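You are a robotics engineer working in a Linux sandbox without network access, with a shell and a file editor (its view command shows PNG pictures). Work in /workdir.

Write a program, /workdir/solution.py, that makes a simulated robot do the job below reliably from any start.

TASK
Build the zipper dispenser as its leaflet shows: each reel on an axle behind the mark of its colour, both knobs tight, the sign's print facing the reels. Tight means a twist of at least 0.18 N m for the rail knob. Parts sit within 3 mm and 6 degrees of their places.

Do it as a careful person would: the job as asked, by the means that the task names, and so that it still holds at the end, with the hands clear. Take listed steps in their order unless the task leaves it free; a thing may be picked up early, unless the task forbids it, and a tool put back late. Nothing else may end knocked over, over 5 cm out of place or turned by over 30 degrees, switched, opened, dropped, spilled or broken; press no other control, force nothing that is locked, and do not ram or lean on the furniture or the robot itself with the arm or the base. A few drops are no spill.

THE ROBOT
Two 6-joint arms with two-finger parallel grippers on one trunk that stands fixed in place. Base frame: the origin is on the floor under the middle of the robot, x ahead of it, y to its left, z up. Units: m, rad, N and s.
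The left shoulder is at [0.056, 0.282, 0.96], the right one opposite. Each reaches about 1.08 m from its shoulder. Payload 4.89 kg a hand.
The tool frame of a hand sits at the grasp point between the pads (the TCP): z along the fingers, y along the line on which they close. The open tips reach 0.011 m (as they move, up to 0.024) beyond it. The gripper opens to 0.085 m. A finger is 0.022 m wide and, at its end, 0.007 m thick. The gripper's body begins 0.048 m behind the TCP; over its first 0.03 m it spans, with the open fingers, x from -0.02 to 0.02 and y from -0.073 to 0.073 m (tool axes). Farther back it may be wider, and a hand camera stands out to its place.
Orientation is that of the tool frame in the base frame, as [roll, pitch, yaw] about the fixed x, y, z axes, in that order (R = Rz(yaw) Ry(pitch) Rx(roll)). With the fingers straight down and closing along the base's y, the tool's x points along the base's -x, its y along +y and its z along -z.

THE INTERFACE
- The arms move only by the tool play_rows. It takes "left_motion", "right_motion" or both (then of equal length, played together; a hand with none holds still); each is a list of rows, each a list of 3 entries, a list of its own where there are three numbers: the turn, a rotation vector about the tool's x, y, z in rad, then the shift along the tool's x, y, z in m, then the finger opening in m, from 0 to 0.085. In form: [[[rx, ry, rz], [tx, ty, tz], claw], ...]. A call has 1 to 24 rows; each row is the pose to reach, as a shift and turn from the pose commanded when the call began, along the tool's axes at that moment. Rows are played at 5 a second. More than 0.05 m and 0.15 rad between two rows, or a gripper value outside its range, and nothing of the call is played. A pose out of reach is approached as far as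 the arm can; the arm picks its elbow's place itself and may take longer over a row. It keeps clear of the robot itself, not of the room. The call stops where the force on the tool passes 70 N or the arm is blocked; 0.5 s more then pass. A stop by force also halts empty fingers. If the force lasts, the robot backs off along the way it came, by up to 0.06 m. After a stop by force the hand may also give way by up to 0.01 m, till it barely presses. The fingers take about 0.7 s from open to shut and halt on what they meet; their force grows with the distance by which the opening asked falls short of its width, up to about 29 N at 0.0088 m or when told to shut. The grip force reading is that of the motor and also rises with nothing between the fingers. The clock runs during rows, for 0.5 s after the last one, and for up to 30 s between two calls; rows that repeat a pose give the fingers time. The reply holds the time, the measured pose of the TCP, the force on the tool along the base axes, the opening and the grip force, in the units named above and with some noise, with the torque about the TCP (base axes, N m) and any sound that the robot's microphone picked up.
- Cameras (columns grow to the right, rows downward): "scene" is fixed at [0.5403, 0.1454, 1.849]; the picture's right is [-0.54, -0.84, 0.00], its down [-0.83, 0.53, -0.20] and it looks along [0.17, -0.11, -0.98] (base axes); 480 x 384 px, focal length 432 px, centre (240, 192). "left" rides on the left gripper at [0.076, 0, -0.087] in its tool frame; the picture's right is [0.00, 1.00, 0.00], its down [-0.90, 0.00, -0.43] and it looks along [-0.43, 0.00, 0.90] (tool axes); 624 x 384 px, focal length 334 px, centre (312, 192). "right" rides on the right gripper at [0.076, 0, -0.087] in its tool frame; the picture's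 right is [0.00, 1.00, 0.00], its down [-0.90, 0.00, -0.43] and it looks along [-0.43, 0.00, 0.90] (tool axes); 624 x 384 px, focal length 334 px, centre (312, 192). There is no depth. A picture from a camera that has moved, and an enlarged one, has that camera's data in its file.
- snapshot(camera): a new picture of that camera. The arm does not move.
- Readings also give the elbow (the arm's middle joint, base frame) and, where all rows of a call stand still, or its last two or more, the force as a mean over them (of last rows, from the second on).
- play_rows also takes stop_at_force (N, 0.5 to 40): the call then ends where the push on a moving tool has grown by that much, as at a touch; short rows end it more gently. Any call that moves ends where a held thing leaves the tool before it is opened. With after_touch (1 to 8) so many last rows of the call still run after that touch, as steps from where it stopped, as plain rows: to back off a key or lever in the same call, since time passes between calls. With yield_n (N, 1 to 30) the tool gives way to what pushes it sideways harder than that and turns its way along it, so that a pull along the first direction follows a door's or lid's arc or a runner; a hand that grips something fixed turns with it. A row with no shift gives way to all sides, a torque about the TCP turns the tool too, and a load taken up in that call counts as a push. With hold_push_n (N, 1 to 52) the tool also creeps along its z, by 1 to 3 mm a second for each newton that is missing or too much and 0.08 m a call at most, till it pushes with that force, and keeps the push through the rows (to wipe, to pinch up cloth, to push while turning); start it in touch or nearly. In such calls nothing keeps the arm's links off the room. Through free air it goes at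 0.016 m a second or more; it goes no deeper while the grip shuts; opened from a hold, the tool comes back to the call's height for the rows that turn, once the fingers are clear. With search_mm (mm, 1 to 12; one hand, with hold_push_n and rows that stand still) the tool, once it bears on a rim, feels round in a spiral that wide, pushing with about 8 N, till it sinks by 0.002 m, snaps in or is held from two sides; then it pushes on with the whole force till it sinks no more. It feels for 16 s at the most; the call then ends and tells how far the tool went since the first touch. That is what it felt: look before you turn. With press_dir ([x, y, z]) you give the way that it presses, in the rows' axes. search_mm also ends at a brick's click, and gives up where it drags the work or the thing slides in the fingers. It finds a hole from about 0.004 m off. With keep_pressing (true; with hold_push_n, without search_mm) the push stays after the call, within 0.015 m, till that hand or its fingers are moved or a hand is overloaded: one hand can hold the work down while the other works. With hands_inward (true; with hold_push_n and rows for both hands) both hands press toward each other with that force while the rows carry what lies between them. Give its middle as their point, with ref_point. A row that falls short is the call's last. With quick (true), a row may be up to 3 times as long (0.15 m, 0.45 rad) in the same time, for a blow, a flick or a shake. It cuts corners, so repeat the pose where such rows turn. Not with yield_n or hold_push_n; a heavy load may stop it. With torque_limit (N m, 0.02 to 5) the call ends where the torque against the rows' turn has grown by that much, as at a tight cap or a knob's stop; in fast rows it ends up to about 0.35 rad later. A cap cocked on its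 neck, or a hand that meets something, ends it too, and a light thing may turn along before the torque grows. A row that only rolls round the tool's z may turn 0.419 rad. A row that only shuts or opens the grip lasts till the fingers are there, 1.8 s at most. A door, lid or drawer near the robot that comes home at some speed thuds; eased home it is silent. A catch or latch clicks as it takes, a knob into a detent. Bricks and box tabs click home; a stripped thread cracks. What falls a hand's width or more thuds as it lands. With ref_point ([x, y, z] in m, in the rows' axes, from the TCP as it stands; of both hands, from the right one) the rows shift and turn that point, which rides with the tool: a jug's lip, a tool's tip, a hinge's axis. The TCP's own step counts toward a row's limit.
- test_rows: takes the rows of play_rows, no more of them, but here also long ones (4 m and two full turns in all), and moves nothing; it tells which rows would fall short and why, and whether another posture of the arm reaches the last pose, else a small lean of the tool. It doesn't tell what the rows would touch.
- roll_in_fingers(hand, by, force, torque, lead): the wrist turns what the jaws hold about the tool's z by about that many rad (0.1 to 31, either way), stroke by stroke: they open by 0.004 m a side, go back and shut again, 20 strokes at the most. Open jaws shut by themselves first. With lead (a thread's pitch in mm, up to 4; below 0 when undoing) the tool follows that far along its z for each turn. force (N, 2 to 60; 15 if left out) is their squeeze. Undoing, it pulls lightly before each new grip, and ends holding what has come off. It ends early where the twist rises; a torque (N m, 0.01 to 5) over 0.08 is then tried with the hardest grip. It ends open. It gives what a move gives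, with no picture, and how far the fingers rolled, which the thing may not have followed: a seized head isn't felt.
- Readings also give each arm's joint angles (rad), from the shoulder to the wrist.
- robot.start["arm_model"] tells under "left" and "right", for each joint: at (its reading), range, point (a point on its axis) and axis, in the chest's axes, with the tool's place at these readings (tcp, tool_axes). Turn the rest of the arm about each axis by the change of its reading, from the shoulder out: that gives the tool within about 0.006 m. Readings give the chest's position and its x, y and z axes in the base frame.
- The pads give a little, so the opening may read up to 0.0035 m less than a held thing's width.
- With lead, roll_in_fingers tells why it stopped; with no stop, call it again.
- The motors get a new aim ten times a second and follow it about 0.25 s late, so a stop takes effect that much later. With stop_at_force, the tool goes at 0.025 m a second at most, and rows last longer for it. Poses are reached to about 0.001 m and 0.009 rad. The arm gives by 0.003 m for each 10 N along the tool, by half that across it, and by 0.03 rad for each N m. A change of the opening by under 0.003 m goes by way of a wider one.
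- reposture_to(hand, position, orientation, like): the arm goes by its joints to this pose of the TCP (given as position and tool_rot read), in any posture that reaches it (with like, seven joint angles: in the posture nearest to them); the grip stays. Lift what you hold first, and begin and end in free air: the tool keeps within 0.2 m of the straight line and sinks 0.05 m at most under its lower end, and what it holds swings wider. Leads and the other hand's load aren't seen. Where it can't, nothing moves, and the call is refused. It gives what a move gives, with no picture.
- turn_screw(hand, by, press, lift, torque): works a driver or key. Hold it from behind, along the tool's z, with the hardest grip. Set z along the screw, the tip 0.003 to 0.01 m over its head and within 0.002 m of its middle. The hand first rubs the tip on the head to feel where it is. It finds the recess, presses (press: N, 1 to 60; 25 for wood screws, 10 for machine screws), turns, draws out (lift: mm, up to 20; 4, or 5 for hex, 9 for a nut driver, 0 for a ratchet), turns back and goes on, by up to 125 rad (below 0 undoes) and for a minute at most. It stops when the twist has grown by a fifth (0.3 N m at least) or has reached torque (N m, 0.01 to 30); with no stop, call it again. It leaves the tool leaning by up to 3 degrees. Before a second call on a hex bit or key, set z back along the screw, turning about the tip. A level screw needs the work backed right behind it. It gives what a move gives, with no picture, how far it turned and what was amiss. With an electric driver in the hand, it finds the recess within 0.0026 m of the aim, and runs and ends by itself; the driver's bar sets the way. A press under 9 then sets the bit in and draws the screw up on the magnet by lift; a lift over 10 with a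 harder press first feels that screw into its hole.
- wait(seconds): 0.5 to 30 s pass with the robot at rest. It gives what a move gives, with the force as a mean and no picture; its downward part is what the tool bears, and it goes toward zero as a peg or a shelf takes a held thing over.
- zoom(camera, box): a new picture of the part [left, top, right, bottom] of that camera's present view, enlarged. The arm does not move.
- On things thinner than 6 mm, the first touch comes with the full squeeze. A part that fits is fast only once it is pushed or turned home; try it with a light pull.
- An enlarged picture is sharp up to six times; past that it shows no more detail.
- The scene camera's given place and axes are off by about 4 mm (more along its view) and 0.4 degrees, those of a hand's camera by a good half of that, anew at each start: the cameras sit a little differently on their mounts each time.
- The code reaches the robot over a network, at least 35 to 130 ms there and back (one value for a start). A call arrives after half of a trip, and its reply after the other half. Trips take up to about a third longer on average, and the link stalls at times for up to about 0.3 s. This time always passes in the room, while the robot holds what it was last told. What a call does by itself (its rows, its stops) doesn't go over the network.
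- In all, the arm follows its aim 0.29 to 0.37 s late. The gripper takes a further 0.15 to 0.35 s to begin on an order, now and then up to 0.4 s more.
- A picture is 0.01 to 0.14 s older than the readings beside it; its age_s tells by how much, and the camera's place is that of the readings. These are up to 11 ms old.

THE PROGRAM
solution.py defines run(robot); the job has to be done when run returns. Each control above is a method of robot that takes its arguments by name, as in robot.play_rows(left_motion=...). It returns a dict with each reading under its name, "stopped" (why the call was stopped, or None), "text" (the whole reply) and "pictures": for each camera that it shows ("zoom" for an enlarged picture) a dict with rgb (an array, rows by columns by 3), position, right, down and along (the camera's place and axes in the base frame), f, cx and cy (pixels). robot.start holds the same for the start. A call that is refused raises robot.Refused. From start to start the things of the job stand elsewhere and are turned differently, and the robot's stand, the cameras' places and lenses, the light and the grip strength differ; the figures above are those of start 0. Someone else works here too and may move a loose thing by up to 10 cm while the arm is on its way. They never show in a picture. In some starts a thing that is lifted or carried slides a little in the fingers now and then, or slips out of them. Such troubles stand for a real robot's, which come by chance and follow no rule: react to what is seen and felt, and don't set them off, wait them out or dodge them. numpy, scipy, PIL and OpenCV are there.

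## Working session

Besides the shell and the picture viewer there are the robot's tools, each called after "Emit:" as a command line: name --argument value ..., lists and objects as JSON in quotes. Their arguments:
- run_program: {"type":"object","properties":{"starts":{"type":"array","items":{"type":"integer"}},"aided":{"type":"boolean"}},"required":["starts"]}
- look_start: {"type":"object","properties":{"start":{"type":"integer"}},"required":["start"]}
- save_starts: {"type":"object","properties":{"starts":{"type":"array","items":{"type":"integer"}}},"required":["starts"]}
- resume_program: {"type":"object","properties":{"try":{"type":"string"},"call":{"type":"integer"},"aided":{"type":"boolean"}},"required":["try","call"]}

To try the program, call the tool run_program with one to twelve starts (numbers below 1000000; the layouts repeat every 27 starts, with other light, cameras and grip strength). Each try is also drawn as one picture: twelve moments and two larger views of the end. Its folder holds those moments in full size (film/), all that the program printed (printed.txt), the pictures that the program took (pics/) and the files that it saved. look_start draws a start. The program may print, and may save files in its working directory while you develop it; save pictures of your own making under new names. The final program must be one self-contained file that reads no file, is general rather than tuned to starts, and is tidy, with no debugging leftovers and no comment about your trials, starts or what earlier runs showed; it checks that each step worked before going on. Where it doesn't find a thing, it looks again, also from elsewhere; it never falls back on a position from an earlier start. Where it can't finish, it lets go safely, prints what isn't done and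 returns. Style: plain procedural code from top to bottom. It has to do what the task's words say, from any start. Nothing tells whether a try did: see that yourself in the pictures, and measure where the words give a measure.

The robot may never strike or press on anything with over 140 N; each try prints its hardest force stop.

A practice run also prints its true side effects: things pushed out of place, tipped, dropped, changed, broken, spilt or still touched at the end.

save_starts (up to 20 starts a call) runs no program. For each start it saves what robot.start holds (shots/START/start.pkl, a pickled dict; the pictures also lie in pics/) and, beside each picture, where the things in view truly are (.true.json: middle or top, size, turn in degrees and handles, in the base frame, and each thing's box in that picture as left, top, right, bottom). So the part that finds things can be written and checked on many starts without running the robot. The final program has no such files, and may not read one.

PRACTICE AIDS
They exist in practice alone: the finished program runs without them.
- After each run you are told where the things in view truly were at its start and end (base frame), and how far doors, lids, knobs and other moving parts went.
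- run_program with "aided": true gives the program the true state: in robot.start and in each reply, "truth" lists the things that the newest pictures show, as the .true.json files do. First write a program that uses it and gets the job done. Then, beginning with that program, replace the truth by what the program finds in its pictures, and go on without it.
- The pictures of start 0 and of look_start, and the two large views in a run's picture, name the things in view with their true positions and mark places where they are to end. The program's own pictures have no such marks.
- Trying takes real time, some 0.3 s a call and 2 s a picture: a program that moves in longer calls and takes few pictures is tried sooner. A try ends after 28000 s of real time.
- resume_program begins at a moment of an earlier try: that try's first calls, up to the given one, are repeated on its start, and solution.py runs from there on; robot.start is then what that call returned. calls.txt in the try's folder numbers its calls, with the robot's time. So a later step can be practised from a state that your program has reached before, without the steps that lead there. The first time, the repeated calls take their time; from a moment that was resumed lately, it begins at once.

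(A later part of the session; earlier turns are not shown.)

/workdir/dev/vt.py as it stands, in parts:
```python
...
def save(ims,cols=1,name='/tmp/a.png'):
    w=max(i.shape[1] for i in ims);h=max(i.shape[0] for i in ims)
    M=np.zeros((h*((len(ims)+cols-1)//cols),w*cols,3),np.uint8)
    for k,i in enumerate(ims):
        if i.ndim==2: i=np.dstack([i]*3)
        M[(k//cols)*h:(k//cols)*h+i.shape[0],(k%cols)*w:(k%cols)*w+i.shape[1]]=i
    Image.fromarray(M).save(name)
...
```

View /tmp/ends.png

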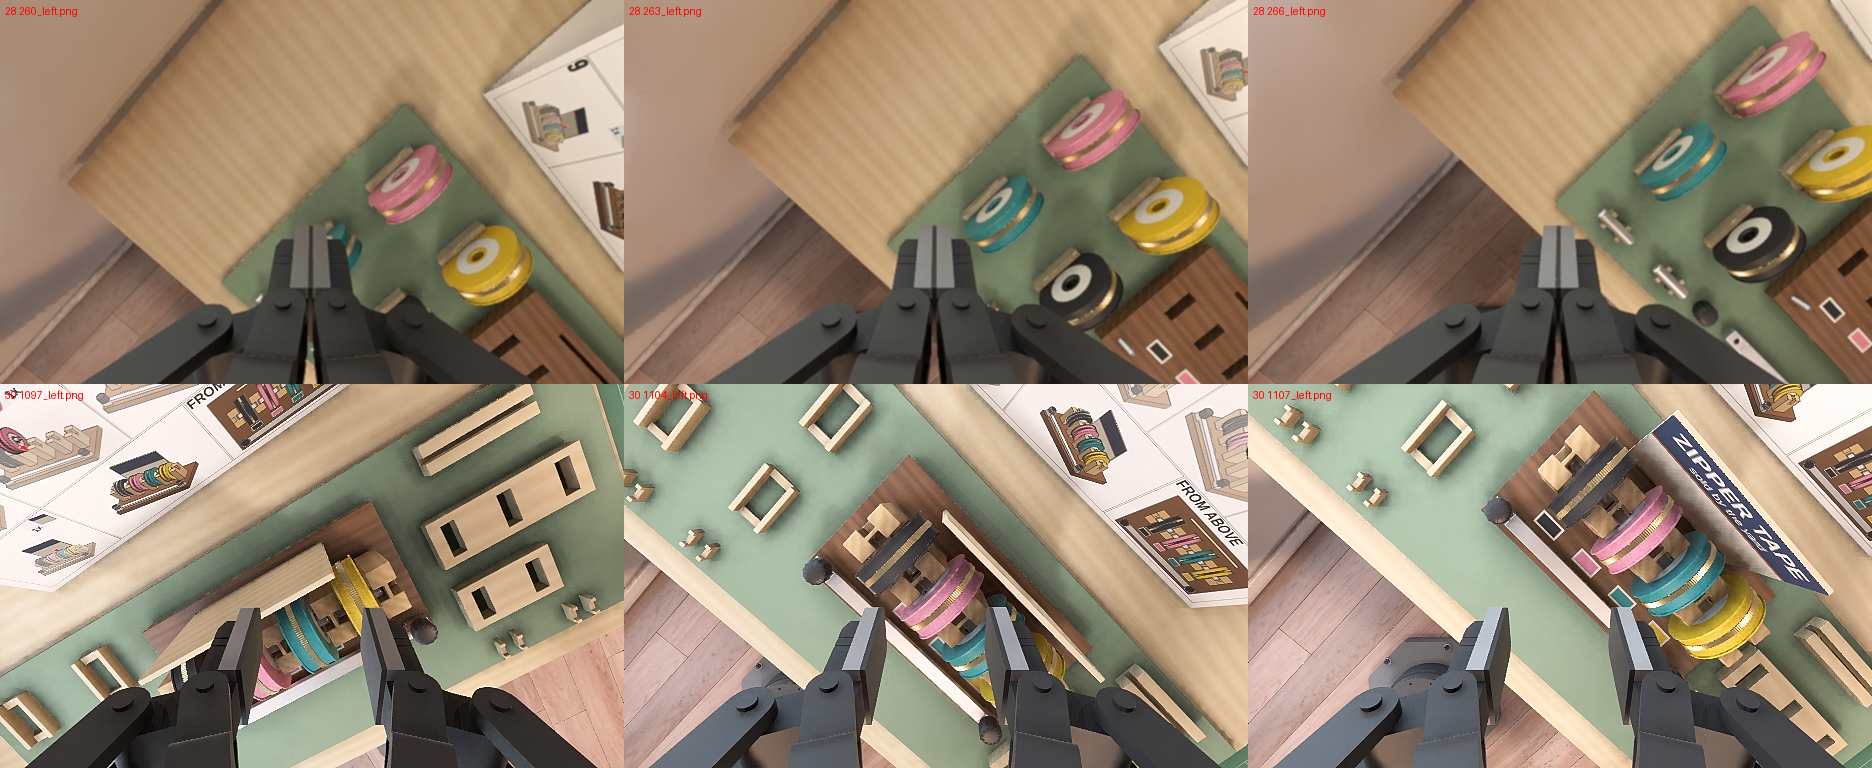

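View /tmp/a.png

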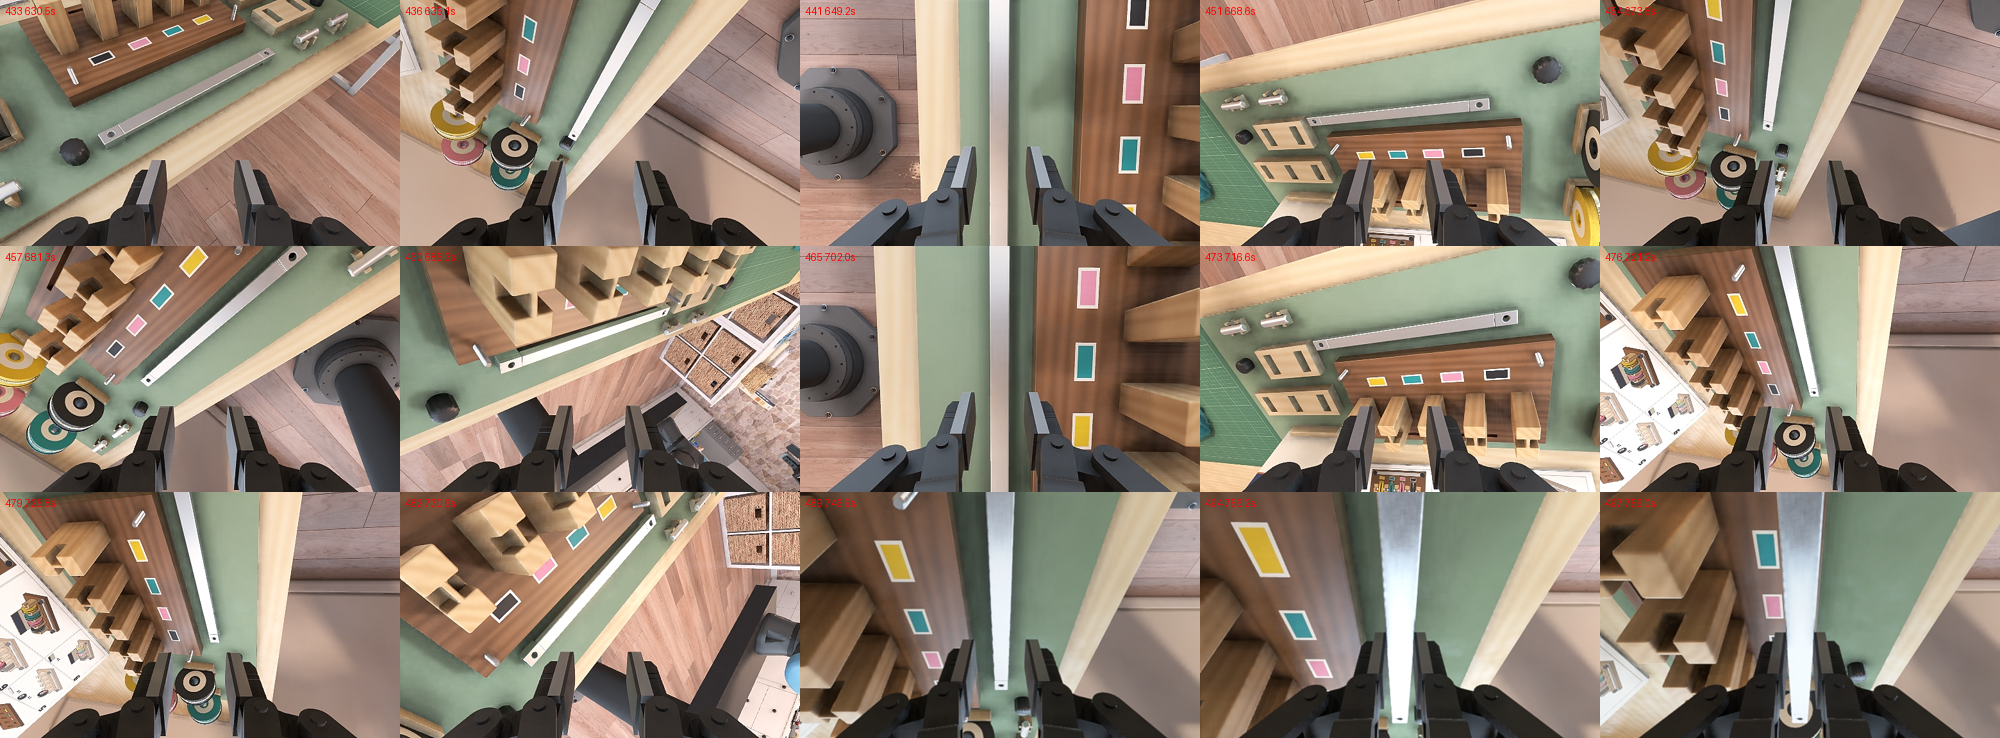

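```bash
cd /workdir; python3 - <<'E'
import glob,os
from PIL import Image
fs=sorted(glob.glob('runs/034_start28/pics/*.png'),key=lambda f:int(os.path.basename(f).split('_')[0]))
w=[f for f in fs if 'zoom' not in f and int(os.path.basename(f).split('_')[0])>900][-9:]
M=Image.new('RGB',(624*3,384*3))
for k,f in enumerate(w): M.paste(Image.open(f).convert('RGB'),(624*(k%3),384*(k//3)))
M.save('/tmp/a.png');print(w)
E
```

```text
['runs/034_start28/pics/1043_left.png', 'runs/034_start28/pics/1046_left.png', 'runs/034_start28/pics/1049_left.png', 'runs/034_start28/pics/1052_left.png', 'runs/034_start28/pics/1058_right.png', 'runs/034_start28/pics/1061_right.png', 'runs/034_start28/pics/1064_right.png', 'runs/034_start28/pics/1067_right.png', 'runs/034_start28/pics/1070_right.png']
```

View /tmp/a.png

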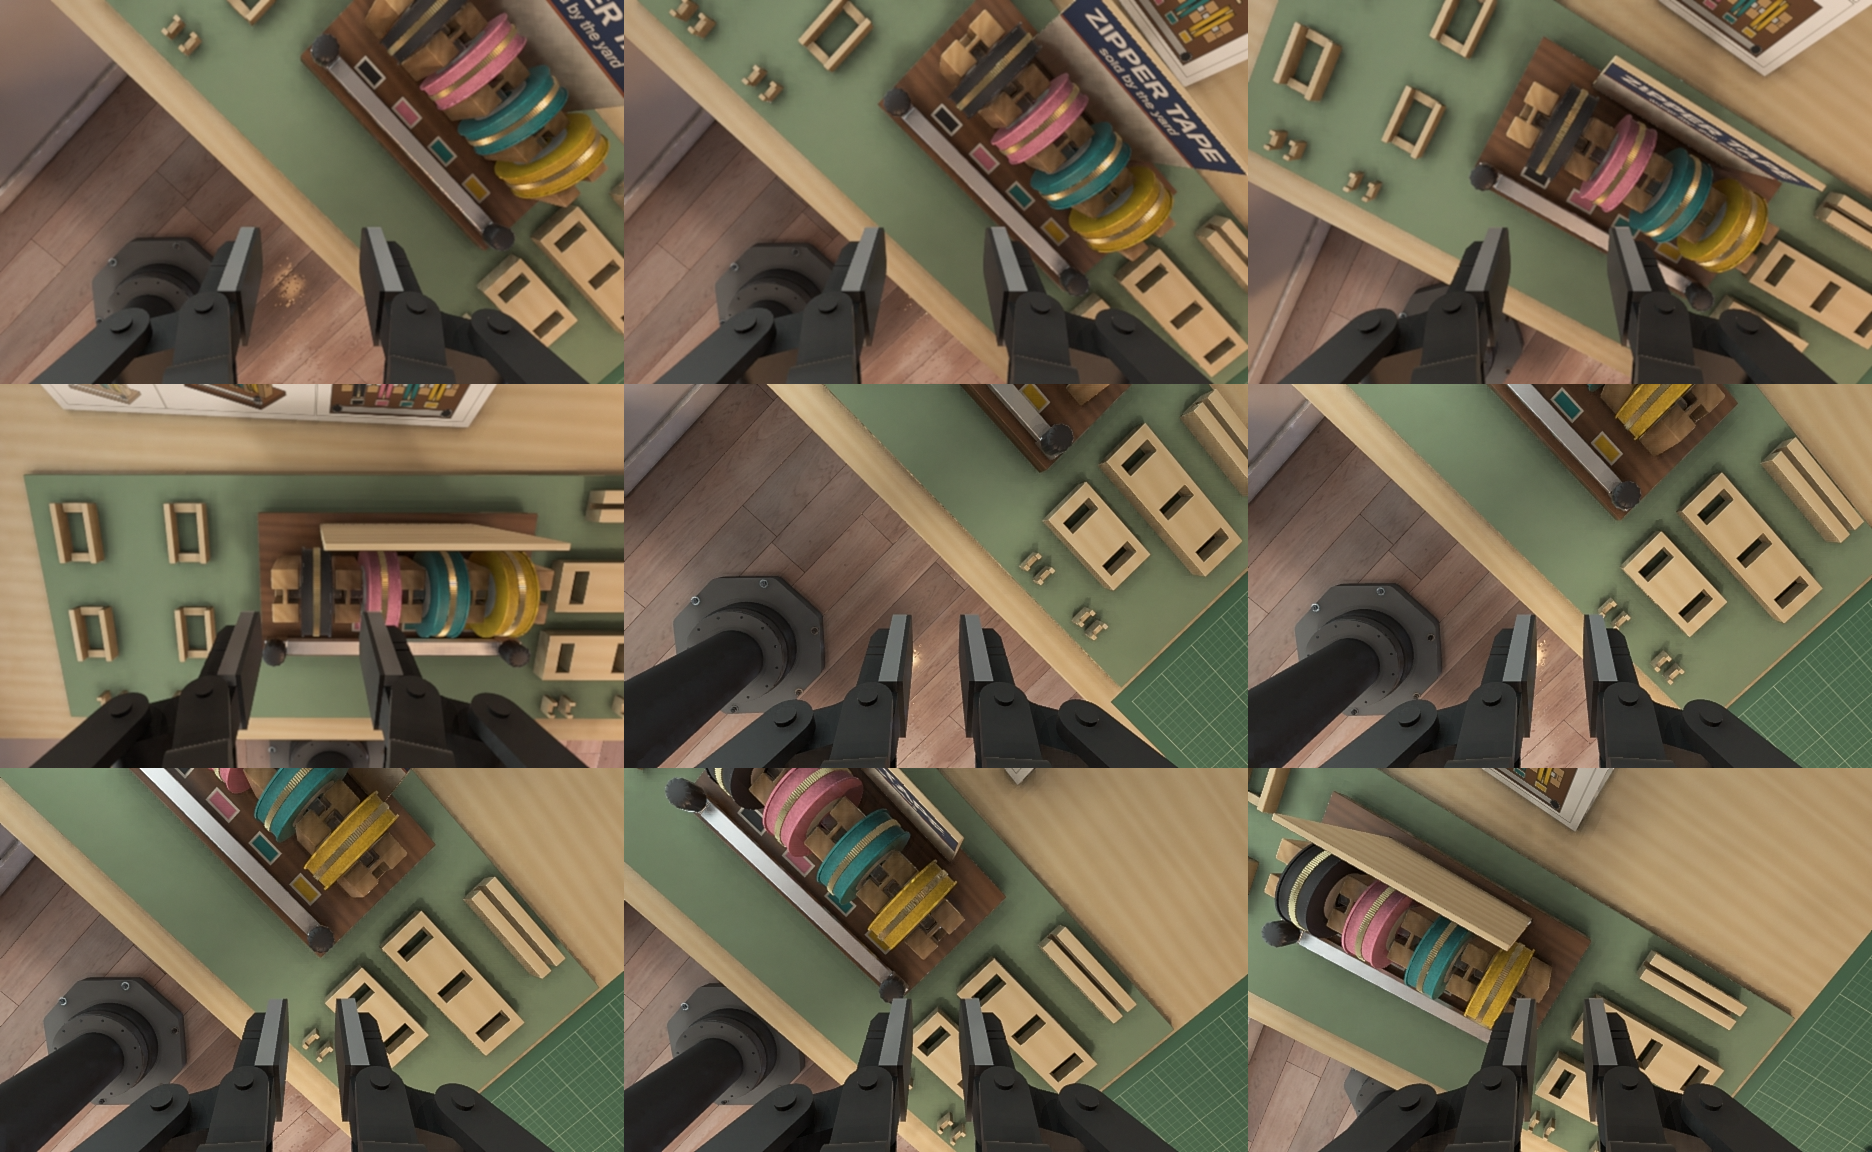

